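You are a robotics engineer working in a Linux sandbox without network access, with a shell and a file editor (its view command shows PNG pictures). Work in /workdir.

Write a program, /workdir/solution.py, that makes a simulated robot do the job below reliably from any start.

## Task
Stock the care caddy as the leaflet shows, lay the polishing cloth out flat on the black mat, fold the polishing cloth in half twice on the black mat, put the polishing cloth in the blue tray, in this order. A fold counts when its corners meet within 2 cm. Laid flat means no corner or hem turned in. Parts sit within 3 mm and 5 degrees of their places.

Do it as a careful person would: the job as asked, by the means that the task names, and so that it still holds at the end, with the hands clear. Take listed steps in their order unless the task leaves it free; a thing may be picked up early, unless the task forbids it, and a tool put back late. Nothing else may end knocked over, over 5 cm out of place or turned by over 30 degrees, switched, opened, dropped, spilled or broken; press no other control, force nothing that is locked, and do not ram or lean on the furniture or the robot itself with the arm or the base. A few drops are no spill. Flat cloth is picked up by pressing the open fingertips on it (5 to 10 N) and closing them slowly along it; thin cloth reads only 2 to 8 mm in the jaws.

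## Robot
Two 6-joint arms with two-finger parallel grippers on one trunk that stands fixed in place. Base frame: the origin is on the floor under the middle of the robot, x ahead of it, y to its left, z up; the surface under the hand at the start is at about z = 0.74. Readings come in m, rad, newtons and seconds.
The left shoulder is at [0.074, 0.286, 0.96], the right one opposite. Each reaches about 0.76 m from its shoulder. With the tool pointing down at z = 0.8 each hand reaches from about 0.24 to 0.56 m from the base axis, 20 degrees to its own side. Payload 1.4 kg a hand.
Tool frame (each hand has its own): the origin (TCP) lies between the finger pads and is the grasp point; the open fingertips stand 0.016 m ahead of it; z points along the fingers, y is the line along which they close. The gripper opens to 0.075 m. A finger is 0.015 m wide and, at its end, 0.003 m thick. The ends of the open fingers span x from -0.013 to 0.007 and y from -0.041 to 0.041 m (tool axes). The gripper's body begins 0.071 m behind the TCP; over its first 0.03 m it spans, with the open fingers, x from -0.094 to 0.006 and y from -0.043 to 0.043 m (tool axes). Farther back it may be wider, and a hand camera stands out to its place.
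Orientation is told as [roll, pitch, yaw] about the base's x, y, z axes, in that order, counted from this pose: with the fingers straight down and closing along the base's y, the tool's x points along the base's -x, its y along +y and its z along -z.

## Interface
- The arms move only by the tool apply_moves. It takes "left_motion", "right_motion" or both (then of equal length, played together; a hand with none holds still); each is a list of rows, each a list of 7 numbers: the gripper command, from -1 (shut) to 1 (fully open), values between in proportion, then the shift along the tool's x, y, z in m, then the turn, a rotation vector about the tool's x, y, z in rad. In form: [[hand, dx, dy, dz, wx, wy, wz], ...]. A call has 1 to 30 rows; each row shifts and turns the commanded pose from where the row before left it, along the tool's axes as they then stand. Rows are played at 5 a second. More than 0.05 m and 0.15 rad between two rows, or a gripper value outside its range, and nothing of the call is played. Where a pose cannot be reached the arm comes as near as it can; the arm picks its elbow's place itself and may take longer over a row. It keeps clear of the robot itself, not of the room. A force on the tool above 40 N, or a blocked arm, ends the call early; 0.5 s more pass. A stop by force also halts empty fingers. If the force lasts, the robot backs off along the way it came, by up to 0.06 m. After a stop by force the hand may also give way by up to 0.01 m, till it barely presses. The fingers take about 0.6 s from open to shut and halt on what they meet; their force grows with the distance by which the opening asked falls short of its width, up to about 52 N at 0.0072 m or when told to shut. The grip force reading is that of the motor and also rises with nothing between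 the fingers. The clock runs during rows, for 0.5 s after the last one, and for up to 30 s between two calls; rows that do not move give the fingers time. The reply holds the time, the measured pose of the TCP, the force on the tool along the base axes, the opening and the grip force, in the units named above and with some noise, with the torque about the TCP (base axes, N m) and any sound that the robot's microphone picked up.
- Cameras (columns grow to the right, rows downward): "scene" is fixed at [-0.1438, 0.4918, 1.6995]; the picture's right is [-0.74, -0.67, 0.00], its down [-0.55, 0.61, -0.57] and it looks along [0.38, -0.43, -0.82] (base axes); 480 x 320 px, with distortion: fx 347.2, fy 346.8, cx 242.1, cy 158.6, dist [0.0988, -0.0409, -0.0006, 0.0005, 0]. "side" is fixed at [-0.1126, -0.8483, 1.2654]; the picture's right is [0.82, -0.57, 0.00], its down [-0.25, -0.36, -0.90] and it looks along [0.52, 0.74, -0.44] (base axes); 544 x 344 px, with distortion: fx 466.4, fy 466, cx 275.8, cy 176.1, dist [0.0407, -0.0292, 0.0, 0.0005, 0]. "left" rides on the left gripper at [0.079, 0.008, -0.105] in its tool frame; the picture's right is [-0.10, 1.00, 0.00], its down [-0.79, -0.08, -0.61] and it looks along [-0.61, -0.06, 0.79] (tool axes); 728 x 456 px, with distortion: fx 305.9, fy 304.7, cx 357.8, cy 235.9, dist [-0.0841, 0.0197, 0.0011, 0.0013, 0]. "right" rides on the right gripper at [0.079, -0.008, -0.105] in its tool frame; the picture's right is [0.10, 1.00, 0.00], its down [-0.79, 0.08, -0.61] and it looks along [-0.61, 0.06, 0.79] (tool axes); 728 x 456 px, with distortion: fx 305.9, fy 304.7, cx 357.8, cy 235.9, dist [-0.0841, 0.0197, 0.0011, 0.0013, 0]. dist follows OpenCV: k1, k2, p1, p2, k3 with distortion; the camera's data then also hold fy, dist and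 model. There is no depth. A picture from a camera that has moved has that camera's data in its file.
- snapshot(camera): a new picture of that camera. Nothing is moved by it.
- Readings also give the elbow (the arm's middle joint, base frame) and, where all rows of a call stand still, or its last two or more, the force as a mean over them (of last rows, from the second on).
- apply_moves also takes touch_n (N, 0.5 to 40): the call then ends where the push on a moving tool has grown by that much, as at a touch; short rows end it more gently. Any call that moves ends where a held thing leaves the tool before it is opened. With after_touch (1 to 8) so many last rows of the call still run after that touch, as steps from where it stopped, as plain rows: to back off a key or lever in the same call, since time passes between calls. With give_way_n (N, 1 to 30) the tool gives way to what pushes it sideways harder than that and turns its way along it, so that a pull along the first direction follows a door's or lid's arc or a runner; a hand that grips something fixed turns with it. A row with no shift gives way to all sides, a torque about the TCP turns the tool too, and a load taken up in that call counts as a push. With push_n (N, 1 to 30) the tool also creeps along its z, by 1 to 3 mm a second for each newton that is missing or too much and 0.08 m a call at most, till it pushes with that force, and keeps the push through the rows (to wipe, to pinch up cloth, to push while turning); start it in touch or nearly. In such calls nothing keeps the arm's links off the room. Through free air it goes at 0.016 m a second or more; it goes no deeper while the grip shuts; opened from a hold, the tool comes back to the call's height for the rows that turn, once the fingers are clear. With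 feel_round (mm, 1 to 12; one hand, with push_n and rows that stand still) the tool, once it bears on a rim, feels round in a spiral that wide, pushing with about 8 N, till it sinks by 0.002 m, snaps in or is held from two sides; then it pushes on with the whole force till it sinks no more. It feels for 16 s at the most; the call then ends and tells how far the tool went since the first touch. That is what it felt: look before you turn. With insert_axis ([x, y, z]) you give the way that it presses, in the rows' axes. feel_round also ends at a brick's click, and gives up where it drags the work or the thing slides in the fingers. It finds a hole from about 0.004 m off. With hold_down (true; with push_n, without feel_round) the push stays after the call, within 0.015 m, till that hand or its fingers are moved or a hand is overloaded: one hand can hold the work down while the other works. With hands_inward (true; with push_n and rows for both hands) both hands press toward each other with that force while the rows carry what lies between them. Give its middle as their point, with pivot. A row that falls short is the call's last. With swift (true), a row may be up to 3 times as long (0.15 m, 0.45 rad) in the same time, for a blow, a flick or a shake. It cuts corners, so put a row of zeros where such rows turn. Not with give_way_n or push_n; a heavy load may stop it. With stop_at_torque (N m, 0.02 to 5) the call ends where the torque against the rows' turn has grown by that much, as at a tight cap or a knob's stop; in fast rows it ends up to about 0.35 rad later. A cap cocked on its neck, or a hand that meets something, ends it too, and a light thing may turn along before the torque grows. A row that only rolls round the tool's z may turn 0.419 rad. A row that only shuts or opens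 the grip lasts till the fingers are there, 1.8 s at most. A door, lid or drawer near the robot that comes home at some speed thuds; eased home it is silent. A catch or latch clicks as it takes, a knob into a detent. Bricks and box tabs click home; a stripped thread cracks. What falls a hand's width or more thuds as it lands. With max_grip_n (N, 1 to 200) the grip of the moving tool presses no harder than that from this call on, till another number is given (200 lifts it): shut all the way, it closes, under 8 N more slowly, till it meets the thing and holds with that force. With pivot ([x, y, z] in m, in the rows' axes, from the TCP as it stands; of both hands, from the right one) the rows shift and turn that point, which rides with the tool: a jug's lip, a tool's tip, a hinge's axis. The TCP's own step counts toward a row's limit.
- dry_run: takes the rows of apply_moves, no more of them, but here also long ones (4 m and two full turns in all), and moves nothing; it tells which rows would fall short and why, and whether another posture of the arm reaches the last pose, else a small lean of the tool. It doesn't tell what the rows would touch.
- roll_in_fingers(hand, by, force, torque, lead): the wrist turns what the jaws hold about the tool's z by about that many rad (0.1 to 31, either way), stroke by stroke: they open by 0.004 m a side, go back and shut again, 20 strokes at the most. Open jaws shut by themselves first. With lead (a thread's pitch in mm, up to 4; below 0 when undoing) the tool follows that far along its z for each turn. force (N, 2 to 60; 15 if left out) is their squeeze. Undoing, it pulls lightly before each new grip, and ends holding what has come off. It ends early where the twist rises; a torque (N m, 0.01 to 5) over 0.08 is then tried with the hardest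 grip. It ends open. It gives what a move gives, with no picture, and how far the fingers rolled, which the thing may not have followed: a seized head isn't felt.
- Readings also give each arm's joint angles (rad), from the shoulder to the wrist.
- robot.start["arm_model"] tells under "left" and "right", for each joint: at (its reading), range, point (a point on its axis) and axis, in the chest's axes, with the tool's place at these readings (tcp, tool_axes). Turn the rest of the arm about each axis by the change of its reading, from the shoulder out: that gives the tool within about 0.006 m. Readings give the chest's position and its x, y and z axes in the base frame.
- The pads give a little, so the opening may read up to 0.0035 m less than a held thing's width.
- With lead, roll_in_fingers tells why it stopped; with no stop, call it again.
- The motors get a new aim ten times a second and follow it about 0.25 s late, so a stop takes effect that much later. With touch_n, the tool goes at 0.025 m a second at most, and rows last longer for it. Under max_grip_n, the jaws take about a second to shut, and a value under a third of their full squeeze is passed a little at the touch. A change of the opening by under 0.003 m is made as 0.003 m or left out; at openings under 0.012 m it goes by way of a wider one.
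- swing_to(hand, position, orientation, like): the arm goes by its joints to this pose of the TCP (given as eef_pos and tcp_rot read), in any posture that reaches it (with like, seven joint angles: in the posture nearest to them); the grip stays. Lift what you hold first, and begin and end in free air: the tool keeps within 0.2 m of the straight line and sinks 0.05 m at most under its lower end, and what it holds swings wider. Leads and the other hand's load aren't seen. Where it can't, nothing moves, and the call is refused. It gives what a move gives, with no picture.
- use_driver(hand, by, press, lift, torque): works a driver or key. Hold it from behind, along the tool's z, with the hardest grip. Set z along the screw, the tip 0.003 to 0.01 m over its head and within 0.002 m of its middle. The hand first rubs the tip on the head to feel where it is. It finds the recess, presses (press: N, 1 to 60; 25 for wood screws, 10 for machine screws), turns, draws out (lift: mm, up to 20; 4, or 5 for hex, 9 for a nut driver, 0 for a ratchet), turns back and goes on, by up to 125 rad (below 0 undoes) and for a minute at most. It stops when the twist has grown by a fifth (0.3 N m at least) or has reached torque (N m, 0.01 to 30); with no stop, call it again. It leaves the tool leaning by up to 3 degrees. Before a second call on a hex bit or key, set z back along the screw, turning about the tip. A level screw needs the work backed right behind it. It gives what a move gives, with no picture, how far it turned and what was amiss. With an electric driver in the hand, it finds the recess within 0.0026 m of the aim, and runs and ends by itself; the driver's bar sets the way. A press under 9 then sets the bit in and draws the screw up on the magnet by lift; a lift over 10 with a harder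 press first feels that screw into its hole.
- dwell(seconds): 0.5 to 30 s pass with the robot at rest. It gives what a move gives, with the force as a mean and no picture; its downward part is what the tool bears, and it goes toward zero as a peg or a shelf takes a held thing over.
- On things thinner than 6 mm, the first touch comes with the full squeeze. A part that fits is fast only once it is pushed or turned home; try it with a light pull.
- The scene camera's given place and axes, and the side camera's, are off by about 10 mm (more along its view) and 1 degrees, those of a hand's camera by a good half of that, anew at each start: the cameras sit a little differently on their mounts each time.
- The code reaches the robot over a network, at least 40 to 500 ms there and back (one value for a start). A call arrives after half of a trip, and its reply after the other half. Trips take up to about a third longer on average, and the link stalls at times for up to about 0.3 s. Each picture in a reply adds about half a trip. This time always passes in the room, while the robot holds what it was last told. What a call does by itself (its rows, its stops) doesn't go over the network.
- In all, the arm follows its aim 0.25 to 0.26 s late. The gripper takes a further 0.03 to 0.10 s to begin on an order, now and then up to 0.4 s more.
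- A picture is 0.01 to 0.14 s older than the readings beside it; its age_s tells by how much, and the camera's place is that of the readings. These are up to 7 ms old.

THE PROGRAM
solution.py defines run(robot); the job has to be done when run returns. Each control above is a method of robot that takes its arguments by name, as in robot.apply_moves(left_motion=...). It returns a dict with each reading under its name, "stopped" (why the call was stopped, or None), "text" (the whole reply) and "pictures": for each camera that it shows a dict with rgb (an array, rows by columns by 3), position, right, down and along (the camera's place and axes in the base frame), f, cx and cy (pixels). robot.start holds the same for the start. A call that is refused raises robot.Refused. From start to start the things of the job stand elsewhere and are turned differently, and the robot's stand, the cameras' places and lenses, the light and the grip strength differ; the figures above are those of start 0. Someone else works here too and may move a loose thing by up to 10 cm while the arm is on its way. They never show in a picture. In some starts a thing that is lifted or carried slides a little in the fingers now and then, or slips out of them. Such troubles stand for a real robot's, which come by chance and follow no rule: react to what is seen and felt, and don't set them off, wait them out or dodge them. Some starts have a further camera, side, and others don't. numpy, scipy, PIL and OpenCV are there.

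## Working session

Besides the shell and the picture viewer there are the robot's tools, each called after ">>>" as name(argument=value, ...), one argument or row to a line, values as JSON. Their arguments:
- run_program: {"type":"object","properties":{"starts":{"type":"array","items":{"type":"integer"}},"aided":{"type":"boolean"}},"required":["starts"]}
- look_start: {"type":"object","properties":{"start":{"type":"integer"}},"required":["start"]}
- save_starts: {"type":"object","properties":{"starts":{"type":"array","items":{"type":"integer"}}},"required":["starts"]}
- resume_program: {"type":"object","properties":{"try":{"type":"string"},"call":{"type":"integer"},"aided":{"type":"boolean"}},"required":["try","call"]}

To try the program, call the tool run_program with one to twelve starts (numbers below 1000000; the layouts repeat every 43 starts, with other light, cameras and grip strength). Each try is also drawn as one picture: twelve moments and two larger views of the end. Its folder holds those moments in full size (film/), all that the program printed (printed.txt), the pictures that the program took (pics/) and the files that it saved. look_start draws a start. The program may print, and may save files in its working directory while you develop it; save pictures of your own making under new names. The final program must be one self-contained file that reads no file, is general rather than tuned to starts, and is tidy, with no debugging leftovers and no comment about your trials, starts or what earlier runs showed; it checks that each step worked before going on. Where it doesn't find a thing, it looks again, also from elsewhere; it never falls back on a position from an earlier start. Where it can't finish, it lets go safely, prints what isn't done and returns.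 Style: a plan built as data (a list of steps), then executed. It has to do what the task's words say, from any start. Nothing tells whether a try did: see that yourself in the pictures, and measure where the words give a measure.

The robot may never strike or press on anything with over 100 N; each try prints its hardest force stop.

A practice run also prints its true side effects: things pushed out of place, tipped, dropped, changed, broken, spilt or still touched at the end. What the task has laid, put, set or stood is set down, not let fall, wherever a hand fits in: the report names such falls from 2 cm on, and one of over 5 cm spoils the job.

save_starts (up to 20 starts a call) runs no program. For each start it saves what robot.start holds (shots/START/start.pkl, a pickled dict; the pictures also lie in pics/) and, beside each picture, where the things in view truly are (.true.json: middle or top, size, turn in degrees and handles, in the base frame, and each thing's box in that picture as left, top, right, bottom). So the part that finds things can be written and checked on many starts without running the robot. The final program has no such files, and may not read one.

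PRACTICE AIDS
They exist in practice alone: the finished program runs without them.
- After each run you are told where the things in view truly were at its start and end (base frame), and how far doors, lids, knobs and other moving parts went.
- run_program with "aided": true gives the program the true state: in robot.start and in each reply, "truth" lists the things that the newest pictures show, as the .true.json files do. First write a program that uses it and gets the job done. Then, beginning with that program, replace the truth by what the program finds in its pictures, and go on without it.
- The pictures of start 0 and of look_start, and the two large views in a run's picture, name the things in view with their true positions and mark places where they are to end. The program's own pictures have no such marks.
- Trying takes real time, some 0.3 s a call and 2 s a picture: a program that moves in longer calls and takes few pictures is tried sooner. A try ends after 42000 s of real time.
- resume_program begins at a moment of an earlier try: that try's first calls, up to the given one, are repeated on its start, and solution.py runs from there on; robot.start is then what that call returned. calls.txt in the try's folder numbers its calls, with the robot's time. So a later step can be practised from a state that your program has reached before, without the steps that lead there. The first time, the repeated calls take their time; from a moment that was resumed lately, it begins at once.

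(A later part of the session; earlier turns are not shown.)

```bash
cd /workdir && cat dev/x_dev.py; cat dev/hooks.py | head -150
```

```text
I = lambda v: str((np.array(v)*1000).round().astype(int).tolist()).replace(' ', '')
def corners(): return np.array(TR()['own_corners'])
def label(g):
    if not isinstance(g, Grasp) or not TR(): return g if not isinstance(g, Grasp) else '?'
    d = np.linalg.norm((corners() - g.tip)[:, :2], axis=1); return f"{np.argmin(d)}{'' if np.sort(d)[1] > 0.035 else '+'}" if d.min() < 0.022 else '-'
def short_trace(): return ' | '.join(l.strip()[-70:] for l in traceback.format_exc().splitlines() if ('File' in l and 'solution' in l) or 'Error' in l)[-500:]
def state(h, t):
    if h.quad is None: return
    k = corners(); D = np.linalg.norm(k[:, None]-k[None], axis=2); f, q = h.seen, h.quad; more = ''
    if f.area > 0.06 or t[0] != 'S':
        ids = [int(np.argmin(np.linalg.norm(k-p, axis=1))) for p in q.corners]
        more = f"sides {I(q.sides)} fill {q.fill:.3f} dent {I(q.dent)} yaw {math.degrees(q.yaw):.0f} "
        if t[0] == 'S': more += f"off {I((q.middle-h.best_place())[:2])} miss {I(q.missing)} blunt {I(q.blunt)} true {I([(k[i]-p)@w for i, p, w in zip(ids, q.corners, q.inwards)])} z {I(k[ids, 2]-0.744)}"
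        else: more += f"box {I(q.box)} mat {int(h.on_mat())} " + (f"at {I(k - k.mean(0))} " if D.max() < 0.12 else '') + "MEET " + str({f'{i}{j}': int(D[i, j]*1000) for i in range(4) for j in range(i) if D[i, j] < 0.12}).replace(' ', '').replace("'", '')
        if t[0] == 'T': more += f" tray {I(np.abs(h.in_tray_axes(f.outline)).max(0))} mid {I(h.in_tray_axes(f.middle))} top {TR()['top_z']}"
    say('STATE', t, f"open {TR()['lies_open']} area {f.area:.4f}", more); checkpoint(h.cell, h)
def checkpoint(c, h=None):
    os.makedirs('ck', exist_ok=True)
    st = {k: v for k, v in c.rig.robot.start.items() if k != 'pictures'}
    if not os.path.exists('ck/start.pkl'): pickle.dump(dict(st, pictures={s: c.rig.robot.start['pictures'][s] for s in SIDES}), open('ck/start.pkl', 'wb'))
    more = dict(things={n: (type(t).__name__, t.__dict__) for n, t in c.room.things.items()}, tray=c.tray.place, caddy=c.caddy.place)
    k = _STATE['stocking']; more['loose'] = [p.name for p in k.loose]; more['poses'] = {p.name: v for p, v in k.poses.items()}
    pickle.dump(dict(hands={s: {k: v for k, v in h.__dict__.items() if k != 'arm'} for s, h in c.hands.items()}, errors={s: a.errors for s, a in c.arms.items()},
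                     sightings=pickle.dumps([]), mat=c.mat.place, truth=dict(_STATE['truth']), calls=_STATE['calls'], **more), open(f"ck/{_STATE['calls']}.pkl", 'wb'))
def parts_by_truth(c):
    for p in PARTS:
        if TR(p.name): c.room.things[p.name] = p.post(standing(at_height(TR(p.name)['centre'], TR(p.name)['foot_top_z'][0])))
_KINDS = {'lay the': 'S', 'find the polishing': 'S', 'fold the polishing cloth in half again': 'G', 'fold the': 'F', 'put the': 'T'}
def kind(step): return next((v for k, v in _KINDS.items() if step.name.startswith(k)), None)
def begin(step):
    _STATE['n'] = _STATE.get('n', -1) + (kind(step) is not None); _STATE['label'] = f"{kind(step)}{_STATE['n']}" if kind(step) else ''
    tag(('over ' if step.name.startswith('find the pol') else 'do ') + _STATE['label'] if kind(step) else 'survey' if step.name.startswith('find') else 'stock')
def tag(t): _STATE['tag'] = 'over ' + _STATE['label'] if t == 'over' else t
def after(step):
    if kind(step) and TR(): state(_STATE['cloth'], _STATE['label'])
    elif not kind(step) and _STATE['cell'].caddy is not None: checkpoint(_STATE['cell'])
_WORDS = next((l.split()[1:] for l in open('/workdir/dev/resume.txt') if l.strip() and l.split()[0] == os.path.basename(os.getcwd())[:3]), [])
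def first_step(plan):
    c, h, k = _STATE['cell'], plan[6].actions[0][1].__self__, plan[1].put_down.__self__; _STATE.update(cloth=h, stocking=k)
    if _WORDS == ['cloth']:
        tag('survey'); c.survey(); parts_by_truth(c); return 6
    if not _WORDS: return 0
    d = pickle.load(open(f'/workdir/runs/{_WORDS[0]}/ck/{_WORDS[1]}.pkl', 'rb'))
    for s in SIDES: 'probe' in _WORDS[2] or c.hands[s].__dict__.update(d['hands'][s]); c.arms[s].errors = d['errors'][s]
    c.mat, c.tray, c.caddy = Mat(d['mat']), Tray(d['tray']), Caddy(d['caddy']); _STATE['truth'] = d['truth']; _STATE['calls'] = d['calls']
    for n, (cls, x) in d['things'].items(): t = globals()[cls].__new__(globals()[cls]); t.__dict__.update(x); c.room.things[n] = t
    if 'loose' in d: k.loose = [p for p in PARTS if p.name in d['loose']]; k.poses = {p: d['poses'][p.name] for p in PARTS if p.name in d['poses']}
    def look(t='S'): _STATE['label'] = t + 'r'; tag('over'); h.find_in_tray() if t == 'T' else h.find(); state(h, t + 'r'); tag('do')
    def upto(n): del plan[n:]
    for n in ' '.join(_WORDS[2:]).split(';'):
        try: result = eval(n, dict(globals(), c=c, h=h, k=k, look=look, plan=plan, upto=upto))
        except Exception: say('ERROR', short_trace()); result = None
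    return result if type(result) is int else len(plan)
def probe(h, places):
    c = h.cell; x, y, _ = h.middle
    c.travel({side: c.stance(side, [max(x - 0.06, 0.27), y + hand.sign * 0.21, 1.06], -hand.sign * 0.9) for side, hand in h.hands.items()}, dict.fromkeys(SIDES, OPEN_WIDTH), rest=1)
    class Done(Exception): pass
    def stop(poses, *a): raise Done(str({s: (round(math.degrees(heading(p[:3, 1]))) - 90, round(math.degrees(math.acos(-p[2, 2])))) for s, p in poses.items()}))
    h.hover = stop
    for dx, dy, yaw in places:
        q = h.quad = Quad.__new__(Quad); q.yaw = math.radians(yaw); q.middle = h.best_place() + [dx, dy, 0.003]
        q.corners = q.middle + 0.2 * level(q.yaw + np.radians([-135, -45, 45, 135]))
        try: h.fold_once()
        except Done as e: say('ok', dx, dy, yaw, e)
        except Hindered as e: say('no', dx, dy, yaw)
def spans(h, track, point):
    """true distances from a point to the corners on its right and on its left, upper layer first"""
    k = corners(); o = k - point; inw = track.grasp.inward; aside = o @ np.cross(UP, inw); near = o @ inw < 0.09
    return [sorted((round(1000*math.hypot(*o[i, :2])), i) for i in range(4) if near[i] and s*aside[i] > 0) for s in (-1, 1)]
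def brief(x): return ' '.join('/'.join(f'{d}({i})' for d, i in sorted(side, key=lambda t: t[1])) for side in x)
def aimed(h, track, right, left, out):
    if TR(): say('   aim', track.side[0], I([right, left, np.nan_to_num(out)]), 'true from aim', brief(spans(h, track, tips_of(track.poses[0]))))
    _STATE['was'] = _STATE['tag'] if not _STATE['tag'].startswith('st') else _STATE['was']; tag('st ' + _STATE['label'] + track.side[0])
def pinched(h, track, right, left, off):
    tips = h.cell.tips(track.side); tag(_STATE['was']) if track.side == 'right' or _STATE['label'][0] == 'G' else None
    say('   GOT', track.side[0], I([right, left]), f'off {off*1000:.1f} w {h.hands[track.side].width*1000:.1f} tips {((tips - tips_of(track.poses[0])) @ np.cross(UP, track.grasp.inward))*1000:.1f}',
        *(['true', brief(spans(h, track, tips)), 'z', I(corners()[:, 2] - MAT_Z)] if TR() else []))
def stage(h, side, name):
    if not TR(): return
    t = _STATE['tag']; tag('st ' + name); h.cell.look(side); tag(t); k = corners(); o = h.cell.tips('left')
    say('   ST', name, *[f'{i}:' + I(k[i] - o) for i in range(4)], 'w', I([h.hands[s].width for s in SIDES]))
_run = run
def run(robot):
    robot = Spy(robot)
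    if len(_WORDS) > 1: robot.start = pickle.load(open(f'/workdir/runs/{_WORDS[0]}/ck/start.pkl', 'rb'))
    try: _run(robot)
    except Exception: say('CRASH', short_trace())
    say('END')

# ---------------- development hooks ----------------
import pickle, time, os, sys, traceback
np.set_printoptions(precision=3, suppress=True, linewidth=200)
_LOG = open('log.txt', 'w')
_STATE = dict(calls=0, truth={}, t0=time.time(), shots=0, t=0)
def say(*a):
    print(f"[{_STATE['calls']} t{_STATE['t']} r{time.time()-_STATE['t0']:.0f}]", *a, file=_LOG, flush=True)
def TR(name='polishing cloth'):
    return _STATE['truth'].get(name)
class Spy:
    def __init__(self, robot):
        self._r = robot; self.start = robot.start; self.Refused = robot.Refused
        _STATE['truth'].update({t['name']: t for t in robot.start.get('truth', [])})
    def __getattr__(self, name):
        f = getattr(self._r, name)
        def call(**kw):
            r = f(**kw); _STATE['calls'] += 1; _STATE['t'] = r.get('t', _STATE['t'])
            _STATE['truth'].update({t['name']: t for t in r.get('truth', [])})
            odd = {k: v for k, v in r.items() if k not in ('text', 'truth', 'pictures', 't', 'taken') and not k.startswith(('left_', 'right_', 'chest')) and 'joints allow' not in k and k != 'stops so far' and v is not None}
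            if odd and name != 'dry_run': say('   note', name, {k: v for k, v in kw.items() if 'motion' not in k}, str(odd)[:330])
            if name == 'dry_run' and 'short' in r['text']: print(_STATE['calls'], 'DRY', {k: v for k, v in odd.items()}, file=_CALLS, flush=True)
            return r
        return call
    def __getstate__(self): return dict(start=self.start)
    def __setstate__(self, d): self.__dict__.update(d); self._r = None
_look = Cell.look
def _spy_look(self, side, *a, **k):
    v = _look(self, side, *a, **k); _STATE['shots'] += 1
    os.makedirs('views', exist_ok=True)
    v.name = f"{_STATE['calls']:03d}_{side}"
    d = {k: x for k, x in v.__dict__.items() if k not in ('images', 'hidden', 'rgb')}
    d['png'] = cv2.imencode('.png', v.rgb)[1]; d['hid'] = np.packbits(v.hidden); d['truth'] = dict(_STATE['truth']); d['tag'] = _STATE.get('tag')
    d['tools'] = {s: self.pose(s) for s in SIDES}; d['widths'] = {s: self.hands[s].width for s in SIDES}; d['mat'] = None if self.mat is None else self.mat.place
    pickle.dump(d, open(f'views/{v.name}.pkl', 'wb'))
    return v
Cell.look = _spy_look
def tag(t): _STATE['tag'] = t
_CALLS = open('calls.log', 'w')
_take = Rig.take
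def _spy_take(self, reply):
    r = _take(self, reply); c = _STATE.get('cell')
    if c: print(_STATE['calls'], _STATE['t'], sys._getframe(2).f_code.co_name, *[f"{s[0]} tips {((c.tips(s) - MAT_Z*UP)*1000).round().astype(int).tolist()} aim {((h.aim - h.pose)[:3, 3]*1000).round().astype(int).tolist()} F {h.force.round(1).tolist()} w {h.width*1000:.1f} tilt {c.pose(s)[2, 1]*1000:.0f} |".replace(', ', ',') for s, h in self.hands.items()], file=_CALLS, flush=True)
    return r
Rig.take = _spy_take
_cell = Cell.__init__
def _spy_cell(self, robot): _cell(self, robot); _STATE['cell'] = self
Cell.__init__ = _spy_cell
```

```bash
cd /workdir && sed -n 29,75p dev/x_fold2.py | cut -c1-220; sed -n '/^def e1/,/^def f11/p;/^def e2/,/^def [a-df-z]/p' dev/x_two.py | cut -c1-220 | head -50; for r in 096 097 101 102 103; do echo == $r; grep -v note runs/${r}_*/log.txt | cut -c1-170 | head -12; done
```

```text
def scoop(c, h, s, pose, inward, pin, W):
    hand = c.hands[s]; c.move({s: [raised(pose, 0.018), pose]}, speed=0.12, rest=1)
    deeper = np.clip((P.get('force', 7) - hand.force[2]) / 450, -0.012, 0.02); ws = list(np.linspace(W, 0.006, int(W/0.008))) + [0]
    c.rig.play({s: [(shifted(hand.goal, -deeper*UP + pin*(W-w)/2*inward), grip_for(w)) for w in ws]}); say('closed', hand.width, hand.force)
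    c.move({s: raised(shifted(pose, pin*W/2*inward), 0.03)}, {s: -1.0}, speed=0.1, persist=True)
    say('scoop', hand.width, 'K-tips', ((corners()-c.tips(s))*1000).round(0).tolist())
def flap(c, h, near):
    s = P.get('side', 'right'); sg = P.get('sg', -1); O = other_side(s); o = near[np.argsort(sg*near[:, 1])]; R, L = [p[np.argsort(-p[:, 0])] for p in (o[:2], o[2:])]
    u = unit(L.mean(0)-R.mean(0)); e = unit(R[1]-R[0]); W = P['W']; axis = np.cross(UP, u)
    if P['kind'] == 'bis':
        inw = unit(u+e); p = R[0] + P['depth']*inw; ridge = heading(inw); out = unit(u-e); end = L[0] - P['short']*out; turn = P['turn']*np.sign(np.cross(-inw, -out)[2]); D = apart(R[0], L[0]); pin = 0
    else:
        a = R[0] + P['s']*e; b = L[0] + P['s']*unit(L[1]-L[0]); D = apart(a, b); p = a + P['du']*u; ridge = heading(e); out = u; end = b - P['short']*u; turn = 0; pin = P['pin']
    p = at_height(p, MAT_Z); rad = c.radial(s, p); yaw = rad + wrap(ridge - rad, math.pi); lean = h.on_table(s, p, [yaw])[0]; say('yaw', yaw, lean, turn)
    c.travel({O: c.stance(O, [0.36, h.middle[1]+c.hands[O].sign*0.33, 0.88], -c.hands[O].sign*1.2, 0.5)})
    dip = rot(-math.radians(P.get('dip', 0))*axis)
    pose = with_tips_at(p + W/2*math.sin(math.radians(P.get('dip', 0)))*UP, dip @ tool_axes(yaw, lean)); c.travel({s: c.above(s, pose, 0.05)}, {s: W}, rest=1); c.rig.trim([s])
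    scoop(c, h, s, pose, u, pin, W); tag('x pinched'); c.look(s)
    if np.sort(np.linalg.norm(corners()-c.tips(s), axis=1))[1] > 0.05 or np.sort(corners()[:, 2][np.argsort(np.linalg.norm(corners()-c.tips(s), axis=1))[:2]])[0] < 0.753: return
    a2 = p + pin*W/2*u; end = at_height(end, MAT_Z + 0.012); poses = []
    for share, up in ((0.12, 0.35), (0.3, 0.8), (0.5, 1.0), (0.7, 0.88), (0.88, 0.55), (0.98, 0.2), (1.0, 0.0)):
        point = at_height(a2 + share*(end-a2), end[2] + up*P['high']*D); axes = rot(math.radians(P['tilt'])*min(1, 1.3*share)*axis) @ tool_axes(yaw + turn*min(1, 1.3*share), lean*max(0, 1-2*share))
        poses.append(c.leaning(s, point, axes))
    c.move({s: poses[:4]}, speed=0.13); tag('x top'); c.look(s)
    c.move({s: poses[4:]}, speed=0.13); tag('x held'); c.look(s); meet('held'); say('K-tips', ((corners()-c.tips(s))*1000).round(0).tolist())
    c.set_grips({s: grip_for(0.024)}, 3)
    c.shift({s: 0.04*out + 0.004*UP}, speed=0.06); c.shift({s: 0.02*out + 0.06*UP}); tag('x free'); c.look(s); meet('free')
G = dict(profile=[(0.21, 0.185), (0.205, 0.135), (0.19, 0.115), (0.13, 0.105), (0.07, 0.06), (0.03, 0.025), (0.008, 0.012), (0, 0.004)], taut=0.008)
F = dict(kind='edge', s=0.05, du=0.008, pin=1, tilt=35, short=0.02, high=0.42, W=0.045)
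Bi = dict(kind='bis', depth=0.028, W=0.075, short=0.012, turn=1.0, tilt=0, high=0.45)
VAR = dict(G=G, P1=dict(Bi, depth=0.032), P2=dict(Bi, sg=1, depth=0.026, turn=0.6), P3=dict(F, dip=6), P4=dict(F, dip=11))
def run(robot):
    global P
    robot = Spy(robot); c, d, words = resume(robot); true_room(c); h = ClothHands(c)
    n = int(os.path.basename(os.getcwd())[:3]) - int(words[0]); kind = words[1:][n]; say('variant', kind); P = VAR[kind]
    X, Y = np.eye(3)[:2]
    try:
        f = h.footprint([c.look(s) for s in SIDES], h.middle, 0.3); near = square(f)[4]
        if kind[0] == 'G':
            o = near[np.argsort(near[:, 1])]; r, l = o[:2].mean(0), o[2:].mean(0); e = unit(l-r)
            double(c, h, dict(left=l-0.012*e, right=r+0.012*e), -X, at_height(h.middle - 0.10*X, 0))
        else: flap(c, h, near)
        f = h.overview(); near = square(f)[4]; meet('end')
    except Exception: say(traceback.format_exc())
def e1(h, tests):
    cell, quad = h.cell, h.quad
    _STATE['order'] = np.lexsort((-corners()[:, 2], corners()[:, 1] > quad.middle[1]))
    for y, F, W, s in tests:
        edge, ahead = true_line(h); left = np.cross(UP, ahead); yaw = heading(ahead)
        p = edge + y/1000*left + s/1000*ahead; side = 'right' if p[1] < 0.03 else 'left'
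        lean = h.on_table(side, p, [yaw], W/1000)[0]; pose = with_tips_at(p, tool_axes(yaw, lean))
        h.hover({side: pose}, W/1000); k0 = corners()[_STATE['order']]
        h.press({side: pose}, F); f = h.hands[side].force[2]
        press, h.press = h.press, lambda *a: None
        h.pinch({side: pose}, W/1000, F, 0.025); del h.press
        tag(f'st {y} F{F} W{W} s{s}'); h.cell.look(side); k = corners()[_STATE['order']]
        say('   E1', y, F, W, s, side, f'lean {lean:.2f} force {f:.1f} w {h.hands[side].width*1000:.1f} top in', I(apart(k0[0], k0[2]) - apart(k[0], k[2])), 'bottom in', I(apart(k0[1], k0[3]) - apart(k[1], k[3])))
        h.let_go({side: np.zeros(3)}, 0.07)
def f11(h, s1=20, W1=50, F1=8.0, up=14, over=0, W2=55, F2=10.0, s2=11, lay=GL2, e=0, eb=0, sides=range(50, 71, 5)):
def e2(h, tests):
    cell, quad = h.cell, h.quad
    _STATE['order'] = np.lexsort((-corners()[:, 2], corners()[:, 1] > quad.middle[1]))
    for y, F, W, s, lean in tests:
        edge, ahead = true_line(h); left = np.cross(UP, ahead); yaw = heading(ahead)
        p = edge + y/1000*left + s/1000*ahead; pose = with_tips_at(p, tool_axes(yaw, math.radians(lean)))
        sides = [side for side in (SIDES if p[1] > 0 else SIDES[::-1]) if cell.room_at(side, pose, W/1000) > 0.002]
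        if not sides: say('   no', y, lean); continue
        side = sides[0]; h.hover({side: pose}, W/1000); k0 = corners()[_STATE['order']]
        h.press({side: pose}, F); f = h.hands[side].force[2]; off = cell.tips(side) - p
        press, h.press = h.press, lambda *a: None
        h.pinch({side: pose}, W/1000, F, 0.025); del h.press
        tag(f'st {y} F{F} W{W} s{s} l{lean}'); h.cell.look(side); k = corners()[_STATE['order']]
        say('   E2', y, F, W, s, side, f'lean {lean} force {f:.1f} off {I(off)} w {h.hands[side].width*1000:.1f} moved R', I((k - k0)[:2] @ left), 'L', I((k - k0)[2:] @ left))
        h.let_go({side: np.zeros(3)}, 0.07)
== 096
[171 t279.2 r6] STATE Fr open 0.5 area 0.0421 sides [144,292,144,289] fill 0.984 dent 1 yaw -3 box [146,293] mat 1 MEET {10:7,32:5}
[180 t293.6 r74]    E1 0 10 60 12 left lean 0.00 force 9.0 w 8.4 top in 41 bottom in 47
[192 t317.8 r210]    E1 -85 18 60 12 right lean 0.00 force 9.6 w 4.3 top in 19 bottom in 25
[202 t333.6 r292]    E1 85 7 45 2 left lean 0.00 force 1.5 w 8.4 top in 15 bottom in -2
[207 t340.2 r307] STATE Fr open 0.49 area 0.0400 sides [145,295,147,259] fill 0.920 dent 2 yaw -6 box [150,291] mat 1 MEET {10:16,32:9}
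[207 t340.2 r307] END
== 097
[105 t163.9 r5] STATE Fr open 0.5 area 0.0425 sides [146,290,146,291] fill 0.972 dent 4 yaw -2 box [150,293] mat 1 MEET {21:1,30:17}
[115 t178.5 r68]    E1 0 18 50 10 right lean 0.00 force 16.4 w 3.3 top in 41 bottom in 40
[127 t193.8 r147]    E1 -85 7 60 2 right lean 0.00 force 5.9 w 3.6 top in 29 bottom in 37
[140 t210.1 r229]    E1 85 7 45 14 right lean 0.00 force 5.9 w 2.7 top in 2 bottom in 13
[145 t216.6 r242] STATE Fr open 0.49 area 0.0401 sides [148,295,141,262] fill 0.930 dent 3 yaw -3 box [148,291] mat 1 MEET {21:4,30:7}
[145 t216.6 r242] END
== 101
[171 t279.1 r6] STATE Fr open 0.5 area 0.0421 sides [144,292,144,289] fill 0.983 dent 1 yaw -3 box [146,293] mat 1 MEET {10:7,32:5}
[182 t296.0 r80]    E2 0 10 55 14 left lean 25 force 8.0 off [5,-3,7] w 3.4 moved R [25,22] L [-19,-33]
[195 t316.6 r153]    E2 -85 10 55 14 right lean 25 force 11.2 off [12,7,6] w 3.6 moved R [33,21] L [3,3]
[208 t345.3 r309]    E2 85 15 55 14 left lean 25 force 13.0 off [26,-12,5] w 2.9 moved R [-14,-14] L [-26,-5]
[215 t354.1 r332] STATE Fr open 0.46 area 0.0382 sides [148,295,145,244] fill 0.843 dent 12 yaw -3 box [157,288] mat 1 MEET {10:22,32:5}
[215 t354.1 r332] END
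== 102
[105 t163.8 r5] STATE Fr open 0.5 area 0.0425 sides [146,290,146,291] fill 0.972 dent 4 yaw -2 box [150,293] mat 1 MEET {21:1,30:17}
[114 t177.4 r71]    E2 0 10 55 16 right lean -25 force 9.1 off [0,1,6] w 9.7 moved R [34,34] L [-27,-26]
[125 t191.3 r152]    E2 -85 10 55 16 right lean -25 force 9.5 off [-1,-1,6] w 2.7 moved R [29,-9] L [6,7]
[136 t206.8 r231]    E2 85 10 55 16 right lean 25 force 10.3 off [12,10,6] w 3.4 moved R [1,5] L [-29,-22]
[141 t213.4 r261] STATE Fr open 0.45 area 0.0373 sides [148,269,145,246] fill 0.901 dent 7 yaw -0 box [154,268] mat 1 MEET {21:18,30:18}
[141 t213.4 r261] END
== 103
[161 t260.3 r6] STATE Fr open 0.5 area 0.0434 sides [146,293,149,289] fill 0.985 dent 1 yaw -0 box [150,294] mat 1 MEET {21:7,30:16}
[161 t260.3 r6]    no 0 25
[170 t276.0 r72]    E2 -85 10 55 18 right lean -25 force 8.6 off [1,0,8] w 8.9 moved R [26,44] L [-18,-18]
[181 t292.8 r162]    E2 85 10 55 18 right lean 0 force 7.4 off [-1,2,7] w 8.9 moved R [-6,-20] L [-18,-25]
[186 t301.1 r185] STATE Fr open 0.48 area 0.0413 sides [145,296,146,271] fill 0.954 dent 3 yaw -0 box [148,291] mat 1 MEET {21:4,30:13}
[186 t301.1 r185] END
```

```bash
cd /workdir && for d in runs/0[0-5]*_start*; do if [ -f $d/log.txt ] && grep -q "MEET\|meet" $d/log.txt; then n=$(grep -c "MEET\|meet" $d/log.txt); echo -n "$(basename $d):$n "; fi; done; echo; grep -h "STATE G\|STATE T" runs/055_*/log.txt runs/05[6-9]*/log.txt runs/06[0-6]*/log.txt | cut -c1-220 | head -30
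```

```text
008_start0:4 008_start2:7 008_start4:2 008_start5:8 008_start8:9 009_start0:16 009_start10:3 009_start11:6 009_start2:9 009_start3:19 009_start4:13 009_start5:2 009_start9:8 010_start39:2 011_start0:3 011_start5:1 011_start6:6 011_start7:3 012_start0:9 012_start2:19 012_start6:4 013_start8:3 014_start8:3 015_start8:3 016_start8:3 017_start8:3 018_start8:3 019_start8:8 020_start8:4 021_start8:3 023_start8:3 024_start8:3 025_start8:1 026_start8:1 027_start8:1 028_start8:5 029_start8:5 030_start8:7 031_start8:5 032_start8:8 033_start8:7 034_start8:7 035_start8:4 036_start8:4 037_start8:4 038_start8:4 039_start8:6 040_start8:6 041_start8:6 042_start8:7 043_start8:7 044_start8:8 045_start8:8 046_start8:6 047_start8:11 048_start8:11 049_start0:3 049_start22:13 049_start30:9 049_start33:6 051_start0:4 051_start1:4 051_start2:4 052_start33:5 054_start33:8 055_start0:2 055_start1:15 055_start10:2 055_start11:10 055_start13:1 055_start16:4 055_start31:3 055_start5:4 055_start8:2 055_start9:2 
[233 t334.3 r1497] STATE T open 0.22 area 0.0183 sides [127,113,150,161] miss [16,-4,0,6] fill 0.851 yaw 7 off [-53,342] MEET {10:3,20:5,21:6,30:7,31:10,32:9}
[223 t418.4 r1631] STATE T open 0.22 area 0.0186 sides [137,109,147,156] miss [9,1,2,11] fill 0.851 yaw 14 off [-72,350] MEET {10:13,20:5,21:8,30:5,31:8,32:1}
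[865 t1161.8 r4542] STATE G35 open 0.25 area 0.0199 sides [147,143,138,141] fill 0.938 dent 7 yaw 3 box [145,146] mat 1 MEET {10:12,20:30,21:22,30:16,31:10,32:23}
[885 t1199.7 r4718] STATE T36 open 0.26 area 0.0198 sides [146,131,136,149] fill 0.912 dent 3 yaw 18 box [148,146] mat 0 MEET {10:13,20:24,21:14,30:19,31:7,32:16} tray [87,84] mid [-1,2] top 0.77
```

```bash
cd /workdir && for r in 017 018 019 020 021 022 023 024 025 026 027 028 029 030 031 032 033 034 035 036 037 038 039 040 041 042 043 044 045 046 047 048; do f=$(ls runs/${r}_*/log.txt); echo "$r $(grep -h variant $f | cut -d']' -f2) | $(grep -h 'MEET' $f | tail -2 | cut -d']' -f2- | sed 's/MEET//; s/ //g' | cut -c1-100 | tr '\n' ' ')"; done; sed -n '/^def fold2/,/^def carry/p' dev/x_f.py | cut -c1-250
```

```text
017  variant B | free{'21':13,'30':10}0.49{'centre':[0.353,-0.063,0.747],'corners':[[0.414,-0.21,0.745],[0.434,0.075, end{'21':13,'30':10}0.49{'centre':[0.353,-0.063,0.747],'corners':[[0.414,-0.21,0.745],[0.434,0.075,0 
018  variant B2 | free{'21':25,'30':21}0.47{'centre':[0.344,-0.063,0.747],'corners':[[0.276,-0.204,0.745],[0.417,-0.20 end{'21':25,'30':21}0.47{'centre':[0.344,-0.063,0.747],'corners':[[0.276,-0.204,0.745],[0.417,-0.206 
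019  variant G | free{'10':32}0.32top0.793[[0.477,-0.062,0.76],[0.447,-0.05,0.757],[0.361,0.096,0.745],[0.435,-0.142, fold2{'10':31,'30':89}0.32top0.793[[0.476,-0.062,0.76],[0.447,-0.05,0.757],[0.361,0.096,0.745],[0.43 
020  variant G | free{'21':29,'30':17}0.53top0.765[[0.47,-0.194,0.765],[0.449,0.072,0.76],[0.479,0.072,0.745],[0.472, end{'21':29,'30':17}0.53top0.765[[0.47,-0.194,0.765],[0.449,0.072,0.76],[0.479,0.072,0.745],[0.472,- 
021  variant F1 | free{'10':82,'20':71}0.21top0.783[[0.631,0.24,0.741],[0.638,0.158,0.742],[0.565,0.212,0.754],[0.71,0 end{'10':82,'20':71}0.21top0.783[[0.631,0.24,0.741],[0.638,0.158,0.742],[0.565,0.212,0.754],[0.71,0. 
022  variant F1 | 
023  variant F1 | free{'10':49,'30':17,'31':49}0.37top0.777[[0.47,-0.186,0.766],[0.427,-0.21,0.763],[0.507,0.036,0.753 end{'10':49,'30':17,'31':49}0.37top0.777[[0.47,-0.186,0.766],[0.427,-0.21,0.763],[0.507,0.036,0.753] 
024  variant P1 | free{'10':29,'20':35,'21':18,'30':6,'31':25,'32':34}0.23top0.78[[0.487,-0.183,0.746],[0.499,-0.21,0. end{'10':29,'20':35,'21':18,'30':6,'31':25,'32':34}0.23top0.78[[0.487,-0.183,0.746],[0.499,-0.21,0.7 
025  variant P2 | 
026  variant P3 | end{'21':39,'30':17}0.5top0.766[[0.469,-0.189,0.766],[0.446,0.067,0.755],[0.485,0.073,0.745],[0.473, 
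027  variant P4 | end{'21':28,'30':17}0.52top0.766[[0.468,-0.192,0.766],[0.455,0.078,0.754],[0.482,0.069,0.745],[0.472 
028  variant T1 | held{'10':55,'20':42,'21':54,'30':40,'31':55,'32':3}0.24top0.782[[496,-51,766],[442,-63,745],[487,-9 end{'10':56,'20':48,'21':53,'30':46,'31':54,'32':2}0.28top0.77[[494,-35,766],[441,-55,745],[487,-83, 
029  variant T2 | held{'10':27,'20':61,'21':46,'30':38,'31':18,'32':28}0.26top0.785[[425,-88,785],[412,-112,745],[366, end{'10':25,'20':72,'21':51,'30':39,'31':19,'32':33}0.28top0.784[[420,-74,784],[405,-95,745],[355,-1 
030  variant T3 | held{'10':36,'20':44,'21':28,'30':24,'31':17,'32':21}0.22top0.799[[451,-45,770],[443,-81,745],[471,- end{'10':37,'20':42,'21':27,'30':24,'31':17,'32':21}0.29top0.77[[454,-32,770],[442,-68,745],[469,-72 
031  variant T4 | held{'10':32,'20':24,'21':22,'30':37,'31':26,'32':13}0.24top0.782[[464,-69,772],[434,-81,748],[454,- end{'10':34,'20':39,'21':24,'30':42,'31':24,'32':3}0.27top0.773[[456,-52,770],[427,-70,746],[442,-89 
032  variant I1 | unpinch{}1.0top0.758[[522,-252,758],[554,26,751],[270,54,749],[242,-228,741]] end{}1.0top0.758[[522,-252,758],[554,26,751],[270,54,749],[242,-228,741]] 
033  variant I2 | unpinch{}0.98top0.76[[590,-258,760],[609,12,753],[327,39,750],[315,-241,753]] end{}0.98top0.76[[590,-258,760],[609,12,753],[327,39,750],[315,-241,753]] 
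034  variant I3 | wipe{}0.94top0.756[[563,-214,756],[583,59,750],[307,71,750],[285,-207,753]] end{}0.94top0.757[[563,-214,757],[583,59,750],[307,71,750],[285,-207,753]] 
035  variant F | free{'21':4,'30':7}0.53top0.756[[335,-217,745],[339,70,745],[335,72,750],[333,-210,754]] end{'21':4,'30':7}0.53top0.756[[335,-217,745],[339,70,745],[335,72,750],[333,-210,754]] 
036  variant A | free{'10':20,'20':29,'21':8,'30':3,'31':17,'32':25}0.27top0.768[[359,-92,745],[347,-75,751],[342,-68 end{'10':20,'20':29,'21':8,'30':3,'31':17,'32':25}0.27top0.768[[359,-92,745],[347,-75,751],[342,-68, 
037  variant B | free{'10':2,'20':15,'21':14,'30':2,'31':3,'32':14}0.26top0.764[[360,-96,746],[361,-94,745],[350,-84, end{'10':2,'20':15,'21':14,'30':2,'31':3,'32':14}0.26top0.764[[360,-96,746],[361,-94,745],[350,-84,7 
038  variant C | free{'10':21,'20':23,'21':41,'30':21,'31':18,'32':31}0.25top0.764[[365,-86,748],[367,-107,745],[348, end{'10':21,'20':23,'21':41,'30':21,'31':18,'32':31}0.25top0.764[[365,-86,748],[367,-107,745],[348,- 
039  variant D | carryshut{'10':8,'20':19,'21':10,'30':8,'31':5,'32':11}0.24top0.771[[350,-61,745],[342,-57,749],[335 carrytop{'10':33,'20':55,'21':21,'30':9,'31':36,'32':57}0.11top0.907[[382,148,747],[375,181,746],[36 
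040  variant E | carryshut{'10':15,'20':25,'21':11,'30':6,'31':8,'32':18}0.25top0.767[[350,-51,745],[335,-49,747],[32 carrytop{'10':37,'20':71,'21':34,'30':18,'31':56,'32':89}0.12top0.997[[308,146,822],[320,182,820],[3 
041  variant G | carryshut{'10':9,'20':16,'21':8,'30':29,'31':20,'32':13}0.26top0.771[[345,-56,745],[341,-47,756],[33 carrytop{'10':25,'20':43,'21':19,'30':35,'31':59,'32':78}0.1top0.908[[375,204,750],[380,229,756],[39 
042  variant H | tray{'10':3,'20':20,'21':17,'30':24,'31':22,'32':12}0.27top0.768[[359,161,746],[356,162,745],[344,17 end{'10':3,'20':20,'21':17,'30':24,'31':22,'32':12}0.27top0.768[[359,161,746],[356,162,745],[344,175 
043  variant I | tray{'10':2,'20':28,'21':25,'30':24,'31':21,'32':4}0.27top0.771[[373,157,745],[371,159,745],[356,180 end{'10':2,'20':28,'21':25,'30':24,'31':21,'32':4}0.27top0.771[[373,157,745],[371,159,745],[356,180, 
044  variant S1 | open{'10':9,'20':23,'21':17,'30':11,'31':10,'32':14}0.26top0.767[[369,-90,745],[360,-90,745],[349,-7 end{'10':9,'20':23,'21':17,'30':11,'31':10,'32':14}0.26top0.767[[369,-90,745],[360,-90,745],[349,-77 
045  variant S2 | open{'10':3,'20':11,'21':11,'30':6,'31':5,'32':7}0.25top0.772[[358,-91,745],[361,-90,745],[355,-80,7 end{'10':3,'20':11,'21':11,'30':5,'31':4,'32':7}0.25top0.771[[358,-91,745],[361,-90,745],[355,-80,74 
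046  variant S3 | open{'10':8,'20':11,'21':5,'30':11,'31':3,'32':3}0.25top0.767[[377,-94,745],[369,-94,751],[366,-90,7 end{'10':8,'20':12,'21':6,'30':12,'31':4,'32':3}0.25top0.768[[377,-94,745],[369,-95,751],[365,-90,74 
047  variant K1 | squared{'10':4,'20':16,'21':12,'30':10,'31':8,'32':11}0.27top0.765[[380,169,748],[376,170,747],[365, end{'10':4,'20':16,'21':12,'30':10,'31':8,'32':11}0.27top0.765[[380,169,748],[376,170,747],[365,175, 
048  variant K2 | squared{'10':8,'20':7,'21':1,'30':1,'31':9,'32':8}0.23top0.772[[371,180,745],[367,187,747],[367,186, end{'10':8,'20':7,'21':1,'30':1,'31':9,'32':8}0.23top0.772[[371,180,745],[367,187,747],[367,186,745] 
def fold2(c, h, near, s1=0.012, W1=0.075, lift=0.04, share=0.5, W2=0.05, f2=3, wipe=0.025, sg=1, drag=0.06, bias=0.0035, tilt=0.0):
    o = near[np.argsort(-near[:, 0])]; fold, free = o[:2].mean(0), o[2:].mean(0); along = unit(o[2]-o[3] if o[2, 1] > o[3, 1] else o[3]-o[2]); e = np.cross(UP, along)
    s = 'right' if h.middle[1] < 0.03 else 'left'; O = other_side(s); c.travel({O: c.home(O)})
    def measure(t, p):
        tag(t); f = h.footprint([c.look(s)], p, 0.22); E = strip_ends(f, p, e, along); d = (E - c.tips(s)); k = corners() - c.tips(s); a = c.pose(s)[:3, 1]; b = np.cross(UP, a)
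        say(t, 'seen', (d @ a*1000).round().tolist(), (d @ b*1000).round().tolist(), 'true', (k @ a*1000).round(), (k @ b*1000).round(), c.hands[s].width)
        mid = f.outline[np.abs((f.outline - p) @ along) < 0.03]; return E, mid[np.argmax(mid @ e)]
    def pose_at(p): yaw = heading(-e); return with_tips_at(at_height(p, MAT_Z), tool_axes(yaw, h.on_table(s, at_height(p, MAT_Z), [yaw])[0]))
    p = fold + s1*e
    c.travel({s: c.above(s, pose_at(free - 0.06*e), 0.12)}, {s: W1}, rest=1); E, _ = measure('y hover', p)
    along = unit(E[1, 1] - E[0, 1]); e = np.cross(UP, along); p = p + along*((E[:, 1].mean(0) - p) @ along - sg*bias); pose = pose_at(p)
    c.move({s: c.above(s, pose, 0.04)}); settle(c, {s: pose}, 7); close(c, [s], W1, 8)
    c.move({s: raised(pose, lift)}, speed=0.1, persist=True); c.move({s: raised(pose, lift/2)})
    c.set_grips({s: grip_for(0.04)}, 3); p = p + 0.04*e
    c.move({s: c.above(s, c.pose(s), 0.08)}); c.move({s: c.above(s, pose_at(p), 0.11)}, {s: grip_for(W2)}, rest=1); E, rim = measure('x ridge', p)
    along = unit(E[1, 1] - E[0, 1]); e = np.cross(UP, along)
    p = p + e*((rim - p) @ e - 0.14*(1-share)); p = p + along*((E[:, 1].mean(0) - p) @ along - sg*bias); pose = pose_at(p); yaw = heading(-e)
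    settle(c, {s: pose}, f2); close(c, [s], W2, 6); measure('y again', p)
    way = sg*Y; end = at_height([p[0], h.middle[1] + sg*0.10], 0)
    prof = [(0.135+drag, 0.15), (0.13+drag, 0.105), (0.115+drag, 0.09), (0.07+drag, 0.075), (0.025+drag, 0.045), (drag, 0.025), (0.008, 0.016), (0, 0.008)]
    poses = [c.leaning(s, at_height(p, MAT_Z + z), tool_axes(yaw)) for z in (0.06, 0.11, 0.15)]
    poses += [c.leaning(s, at_height(end - back*way, MAT_Z + z), rot(tilt*min(1, i/5)*np.cross(UP, way)) @ tool_axes(0.0)) for i, (back, z) in enumerate(prof)]
    c.move({s: poses}, speed=0.13); meet('held')
    if tilt: c.set_grips({s: grip_for(0.014)}, 2); c.shift({s: 0.055*way + 0.004*UP}, speed=0.08); c.shift({s: 0.06*UP + 0.01*way})
    else: release(c, [s], way, wipe)
    shot(c, s, 'free')
def carry(c, h, kind='drag', W=0.04, force=6):
```

```bash
cd /workdir && for r in 110 111 112 113 114 115 116 117; do d=$(ls -d runs/${r}_*); echo "$r $(stat -c %y $d/ck/start.pkl | cut -c12-19) $(stat -c %y $d/log.txt | cut -c12-19) $(tail -1 $d/log.txt | cut -c1-30)"; done; for d in runs/055_*; do echo "$(basename $d) $(tail -1 $d/log.txt | cut -c1-30) $(grep -c 'STATE S' $d/log.txt) $(grep 'STATE F' $d/log.txt | head -1 | cut -c1-22)"; done; cat dev/st.py | head -40; cat dev/ls.sh
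```

```text
110 17:42:52 17:43:31 [123 t185.2 r177] END
111 17:45:08 17:50:09 [148 t227.2 r306] END
112 18:10:42 18:16:36 [211 t354.1 r1545] END
113 18:22:26 18:29:46 [143 t228.3 r445] END
114 18:30:23 18:38:34 [206 t359.4 r497] END
115 18:41:02 18:50:56 [153 t241.6 r602] END
116 18:51:44 19:02:19 [216 t372.7 r642] END
117 19:13:19 19:23:03 [233 t387.6 r591] END
055_start0 [282 t427.7 r1729] STATE F2 op 10 [265 t403.9 r1641] STA
055_start1 [269 t433.3 r2192] ERROR File  9 
055_start10 [119 t188.8 r902] STATE F2 ope 4 [102 t161.6 r773] STAT
055_start11 [306 t398.0 r1594] STATE F1 op 11 [306 t398.0 r1594] STA
055_start13 [184 t338.4 r1476] STATE F1 op 7 [184 t338.4 r1476] STA
055_start16 [233 t334.3 r1497] in tray [10 6 [167 t225.3 r1016] STA
055_start2 [132 t252.2 r1071] ERROR File  5 
055_start23 [129 t215.3 r1020] ERROR File  5 
055_start31 [185 t304.3 r1402] STATE F2 op 6 [168 t276.7 r1280] STA
055_start5 [223 t418.4 r1631] in tray [11 6 [159 t294.6 r1092] STA
055_start8 [302 t416.3 r1836] STATE F2 op 11 [285 t389.9 r1725] STA
055_start9 [177 t285.0 r1190] STATE F2 op 6 [158 t257.5 r1095] STA
"""st.py run_start ... : stage views and the last top view, one row a run"""
from lib import *
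ims=[];labs=[];C=0
for r in sys.argv[1:]:
    vs=sorted(views(f'runs/{r}',''),key=lambda v:int(v.name.split('_')[0])); n=len(ims)
    for v in vs:
        if str(v.tag).startswith('st') and v.tag[3:] not in os.environ.get('X','').split():
            ims.append(marked(v)[::-1,::-1][:,136:592].copy()); labs.append(f"{r[:3]} {v.tag}")
    g=[v for v in vs if str(v.tag).startswith('over')]; g=[v for v in g if v.tag==g[-1].tag][-2:]
    ims.append(drawtop(g,g[-1].truth['polishing cloth']['centre'],float(os.environ.get('H',0.13)),tips=False)); labs.append(r); C=max(C,len(ims)-n)
show(ims,int(os.environ.get('C',C)),int(os.environ.get('W',240)),labs)
#!/bin/bash
# dev/ls.sh RUN [starts...]
r=$1; shift; cd /workdir/runs
for d in $( [ $# -gt 0 ] && for s in "$@"; do echo ${r}_start$s; done || ls -d ${r}_start*); do echo "== $d"; grep -v "${X:-no plan\|note\|mat \[}" $d/log.txt | sed 's/np.float64//g; s/np.int64//g; s/ r[0-9]*\]/]/; s/STATE //; s/ t[0-9.]*\]/]/' | cut -c1-${N:-210}; done
```

```bash
cd /workdir && cat src/f_cell.py | sed -n 1,242p
```

```text
class Cell:
    """The robot in true coordinates: moves, pictures and the lie of the table."""

    def __init__(self, robot):
        self.rig = Rig(robot)
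        self.hands = self.rig.hands
        self.calibration = Calibration(self.rig)
        self.arms = self.calibration.arms
        self.room = Room()
        self.mat = self.tray = self.caddy = None

    def pose(self, side):
        return self.arms[side].now()

    def tips(self, side):
        return tips_of(self.pose(side))

    def radial(self, side, point):
        return heading(np.asarray(point[:2]) - self.hands[side].arm.base[:2])

    def balls(self, side, poses, width):
        arm = self.hands[side].arm
        return arm_balls(arm, arm.solve(poses), width)

    def bulk(self, side, q, width):
        """The arm's balls both where it truly is and where the robot takes it to be, at one posture or several."""
        model = self.arms[side]
        q = np.atleast_2d(q)
        return arm_balls(model.arm, np.stack([q, q - model.bend(model.loads(q.mean(axis=0)), model.errors)]), width)

    def bulk_at(self, side, poses, width):
        return self.bulk(side, self.hands[side].arm.solve(np.array(poses)), width)

    def room_at(self, side, poses, width, skip=()):
        """How much room the arm has at a pose, or at each of several; -1 where it cannot get there."""
        arm = self.hands[side].arm
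        q = arm.solve(poses)
        return np.where(self.arms[side].allows(q), self.room.clearance(arm_balls(arm, q, width), skip), -1.0)

    def leaning(self, side, point, axes, least=0.0, width=0.0):
        """The pose with the fingertips at this point that leans out from these axes no more than it must."""
        leans = least + np.radians(np.arange(0, 86, 5))
        poses = with_tips_at(point, rot(np.outer(leans, level(self.radial(side, point) - math.pi / 2))) @ axes)
        fitting = np.flatnonzero(self.room_at(side, poses, width) > 0.004)
        return poses[fitting[0]] if len(fitting) else None

    def above(self, side, pose, height):
        """A pose drawn back from this one by that height, leaning out if the arm's reach asks for it."""
        back = -height * unit(pose[:3, 2] - UP)
        found = self.leaning(side, tips_of(pose) + back, pose[:3, :3])
        return self.hands[side].arm.nearest(shifted(pose, back)) if found is None else found

    def stance(self, side, point, yaw=None, least=0.0):
        yaw = self.radial(side, point) if yaw is None else yaw
        pose = self.leaning(side, np.array(point, float), tool_axes(yaw), least)
        if pose is None:
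            raise Hindered(f"the {side} hand cannot reach {np.round(point, 2)}")
        return pose

    def home(self, side):
        middle = 0.0 if self.mat is None else self.mat.place[1]
        return self.stance(side, [0.27, middle + self.hands[side].sign * 0.42, 0.98])

    def move(self, goals, grips=None, **options):
        """Moves the hands to true poses, or through lists of them. Returns why it stopped early, or None."""
        readings = {side: [self.arms[side].reading_for(pose) for pose in (goal if isinstance(goal, list) else [goal])]
                    for side, goal in goals.items()}
        return self.rig.go(readings, grips, **options)

    def can(self, ways, width):
        """Whether the robot itself would let the hands through these poses; a hand with none goes home."""
        paths = {}
        for side in SIDES:
            way = ways.get(side, [self.home(side)])
            point = tips_of(way[0])
            way = [self.stance(side, [max(point[0], 0.28), point[1], max(point[2], 0.88)])] + way
            paths[side] = [(self.arms[side].reading_for(pose), grip_for(width)) for pose in way]
        return self.rig.foresee(paths)

    def shift(self, shifts, grips=None, **options):
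        return self.rig.go({side: shifted(self.hands[side].goal, by) for side, by in shifts.items()}, grips, **options)

    def bend(self, side, changes, **options):
        """Turns joints by each of these changes in turn, leaving the others where friction holds them."""
        hand = self.hands[side]
        return self.rig.go({side: list(hand.arm.forward(hand.arm.solve(hand.goal) + np.array(changes)))}, **options)

    def ground(self, point):
        return MAT_Z if np.all(np.abs(apply(inverse(level_frame(self.mat.place)), point)[:2]) < MAT_HALF) else TABLE_Z

    def set_grips(self, grips, rows=1):
        paths = {}
        for side, grip in grips.items():
            hand = self.hands[side]
            paths[side] = [(hand.goal, g) for g in np.linspace(hand.grip, grip, rows + 1)[1:]]
        return self.rig.play(paths)

    def sweep(self, side, poses):
        """The arm's postures all along its way, by its joints, through these poses."""
        q = self.hands[side].arm.solve(np.array(poses))
        return np.vstack([np.linspace(a, b, 12) for a, b in zip(q, q[1:])])

    def way(self, side, start, goal, width):
        """The shortest of a few ways between two poses that keeps clear of the room."""
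        ways = [[goal]]
        for height in (0.86, 0.92, 0.98):
            up, over = [self.leaning(side, at_height(tips_of(pose), max(height, tips_of(pose)[2])), pose[:3, :3], width=width)
                        for pose in (start, goal)]
            ways += [[pose for pose in via if pose is not None] + [goal] for via in ([up], [over], [up, over])]
        ways.append(ways[-1][:1] + [self.home(side)] + ways[-1][1:])
        rooms = []
        for way in ways:
            room = self.room.clearance(arm_balls(self.hands[side].arm, self.sweep(side, [start] + way), width))
            if room.min() > min(0.02, room[0], room[-1]) - 0.002:
                return way
            rooms.append(room.min())
        return ways[int(np.argmax(rooms))]

    def schedule(self, goals, widths):
        """Stages, each a way for one hand or both, that take the hands to their goals clear of each other."""
        orders = [[goals]] + [[{side: goals[side]} for side in order] for order in (list(goals), list(goals)[::-1])]
        for side in SIDES:
            orders.append([{side: self.home(side)}] + [{s: goals[s]} for s in (other_side(side), side) if s in goals])
        tried = []
        for order in orders:
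            now, stages, room = {side: self.pose(side) for side in SIDES}, [], []
            for stage in order:
                ways = {side: self.way(side, now[side], goal, widths[side]) for side, goal in stage.items()}
                legs = max(len(way) for way in ways.values())
                ends = {**now, **stage}
                sweeps = [self.sweep(side, ([now[side]] + ways.get(side, []) + [ends[side]] * legs)[:legs + 1]) for side in SIDES]
                room += list(between(*[self.bulk(side, q, widths[side]) for side, q in zip(SIDES, sweeps)]).min(axis=0))
                now = ends
                stages.append(ways)
            if min(room) > min(0.015, room[0], room[-1]) - 0.002:
                return stages
            tried.append((min(room), stages))
        return max(tried, key=lambda t: t[0])[1]

    def travel(self, goals, widths=None, speed=0.25, rest=0):
        """Takes the hands through free air to these poses, with their fingers at these widths."""
        grips = {side: grip_for(width) for side, width in (widths or {}).items()}
        for _ in range(3):
            spans = {side: max(hand.width, (widths or {}).get(side, 0.0)) for side, hand in self.hands.items()}
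            for stage in self.schedule(goals, spans):
                if self.move(stage, grips, speed=speed, rest=rest, by_joints=True, persist=True):
                    self.shift({side: [0, hand.sign * 0.03, 0.02] for side, hand in self.hands.items()})
                    break
            if all(np.dot(gap(self.pose(side), goal), (1, 0.2)) < 0.03 for side, goal in goals.items()):
                return
        raise Hindered("a hand could not get to where it was sent")

    def withdraw(self):
        self.travel({side: self.home(side) for side in SIDES}, dict.fromkeys(SIDES, OPEN_WIDTH))

    def is_withdrawn(self):
        return all(gap(self.pose(side), self.home(side))[0] < 0.04 for side in SIDES)

    def look(self, side):
        view = self.arms[side].adopt(View(self.rig.picture(side)))
        other = other_side(side)
        view.hide_balls(*self.balls(other, self.pose(other), self.hands[other].width))
        view.hide_ledge(TRUNK_X + 0.006, TRUNK_Z)
        return view

    def look_at(self, side, point, back, height, yaw=0.0):
        """A picture taken with the open hand this far short of a point, at this height over the table."""
        point = at_height(point, TABLE_Z + height) - back * level(yaw)
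        with contextlib.suppress(Hindered):
            self.travel({side: self.stance(side, [max(point[0], 0.25), *point[1:]], yaw)}, {side: OPEN_WIDTH}, rest=1)
        return self.look(side)

    def learn(self, views, landmarks, reaches=(12, 6, 3)):
        """Fits the arms' errors anew, with what these pictures show of the landmarks."""
        for view in views:
            for landmark in landmarks:
                seen = sight(view, landmark, landmark.place, reaches, [0.01] * 3 + [0.02] * 3)
                if seen and seen[2] > 0.5:
                    self.calibration.note(view, landmark, *seen[:2], landmark.place)
        self.calibration.refit()
        for view in views:
            self.arms[view.side].settle(view)

    def find(self, kind, side, views, hidden=False):
        """The tray or the caddy, on this hand's side of the mat; looks from other places if these pictures do not show it."""
        centre = self.mat.place[:2] + [0.0, self.hands[side].sign * 0.34]
        stances = [(0.03, 0.28, 0.0), (0.1, 0.3, 0.5), (0.1, 0.3, -0.5), (-0.08, 0.24, 0.0)]
        while True:
            score, found = max([(0.0, None)] + [locate(view, kind, centre, 0.19, 30, hidden) for view in views], key=lambda f: f[0])
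            if score > 0.3:
                self.room.things[kind.name] = (Rim if kind is Tray else Block)(*found.box())
                return found
            if not stances:
                raise Trouble(f"the {kind.name} was not found")
            views, hidden = [self.look_at(side, centre, *stances.pop(0))], False

    def find_mat(self):
        views = [self.arms[side].adopt(View(self.rig.robot.start["pictures"][side])) for side in SIDES]
        for side in SIDES + (None,):
            score, place = max((match_rectangle(view, Mat, (0.42, 0.0), 0.25) for view in views), key=lambda m: m[0])
            if score > 0.9:
                self.mat = Mat(place)
                return views
            if side is None:
                raise Trouble("the black mat was not found")
            sign = self.hands[side].sign
            views.append(self.look_at(side, [0.4, sign * 0.12], 0.08, 0.3, -sign * 0.5))

    def survey(self):
        """Finds the mat, learns both arms' errors from views of it, and finds what stands round it."""
        views = self.find_mat()
        middle = self.mat.place
        for back, out, z, lean, turn in [(0.10, 0.20, 0.95, 0, -45), (0.12, 0.13, 1.06, 15, -10),
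                                         (0.16, 0.14, 0.93, 0, 30), (-0.02, 0.20, 0.95, 0, -55)]:
            goals = {}
            for side, hand in self.hands.items():
                point = [max(middle[0] - back, 0.27), middle[1] + hand.sign * out, z - 0.016]
                yaw = self.radial(side, point) + hand.sign * math.radians(turn)
                goals[side] = self.stance(side, point, yaw, math.radians(lean))
            self.travel(goals, rest=1)
            views += [self.look(side) for side in SIDES]
        for view in views:
            score, place = match_rectangle(view, Mat, middle, 0.06)
            seen = score > 0.9 and sight(view, self.mat, place, (25, 14, 8, 4, 3), [0.02] * 3 + [0.05] * 3)
            if seen and seen[2] > 0.5:
                self.calibration.note(view, self.mat, *seen[:2], place)
        self.learn(views, [])
        self.calibration.sightings.clear()
        self.learn(views, [self.mat])
        score, foot = match_leaflet(views, self.mat)
        if score < 0.4:
            score, foot = match_leaflet(views + [self.look_at("right", middle, 0.08, 0.3, 0.0)], self.mat)
        if score >= 0.4:
            sheet = frame(rot(foot[2] * UP) @ rot([0, 0.32, 0]), at_height(foot, TABLE_Z))
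            self.room.things["leaflet"] = Block(sheet @ frame(np.eye(3), [0.045, 0, 0.14]), (0.05, LEAFLET_WIDTH / 2 + 0.02, 0.15))
        for side, hand in self.hands.items():
            beside = frame(np.eye(3), [0.5, self.mat.place[1] + hand.sign * 0.79, 0.72])
            self.room.things[side + " bench"] = Block(beside, (0.4, 0.2, 0.1))
        self.tray = self.find(Tray, "left", views)
        self.caddy = self.find(Caddy, "right", views)
```

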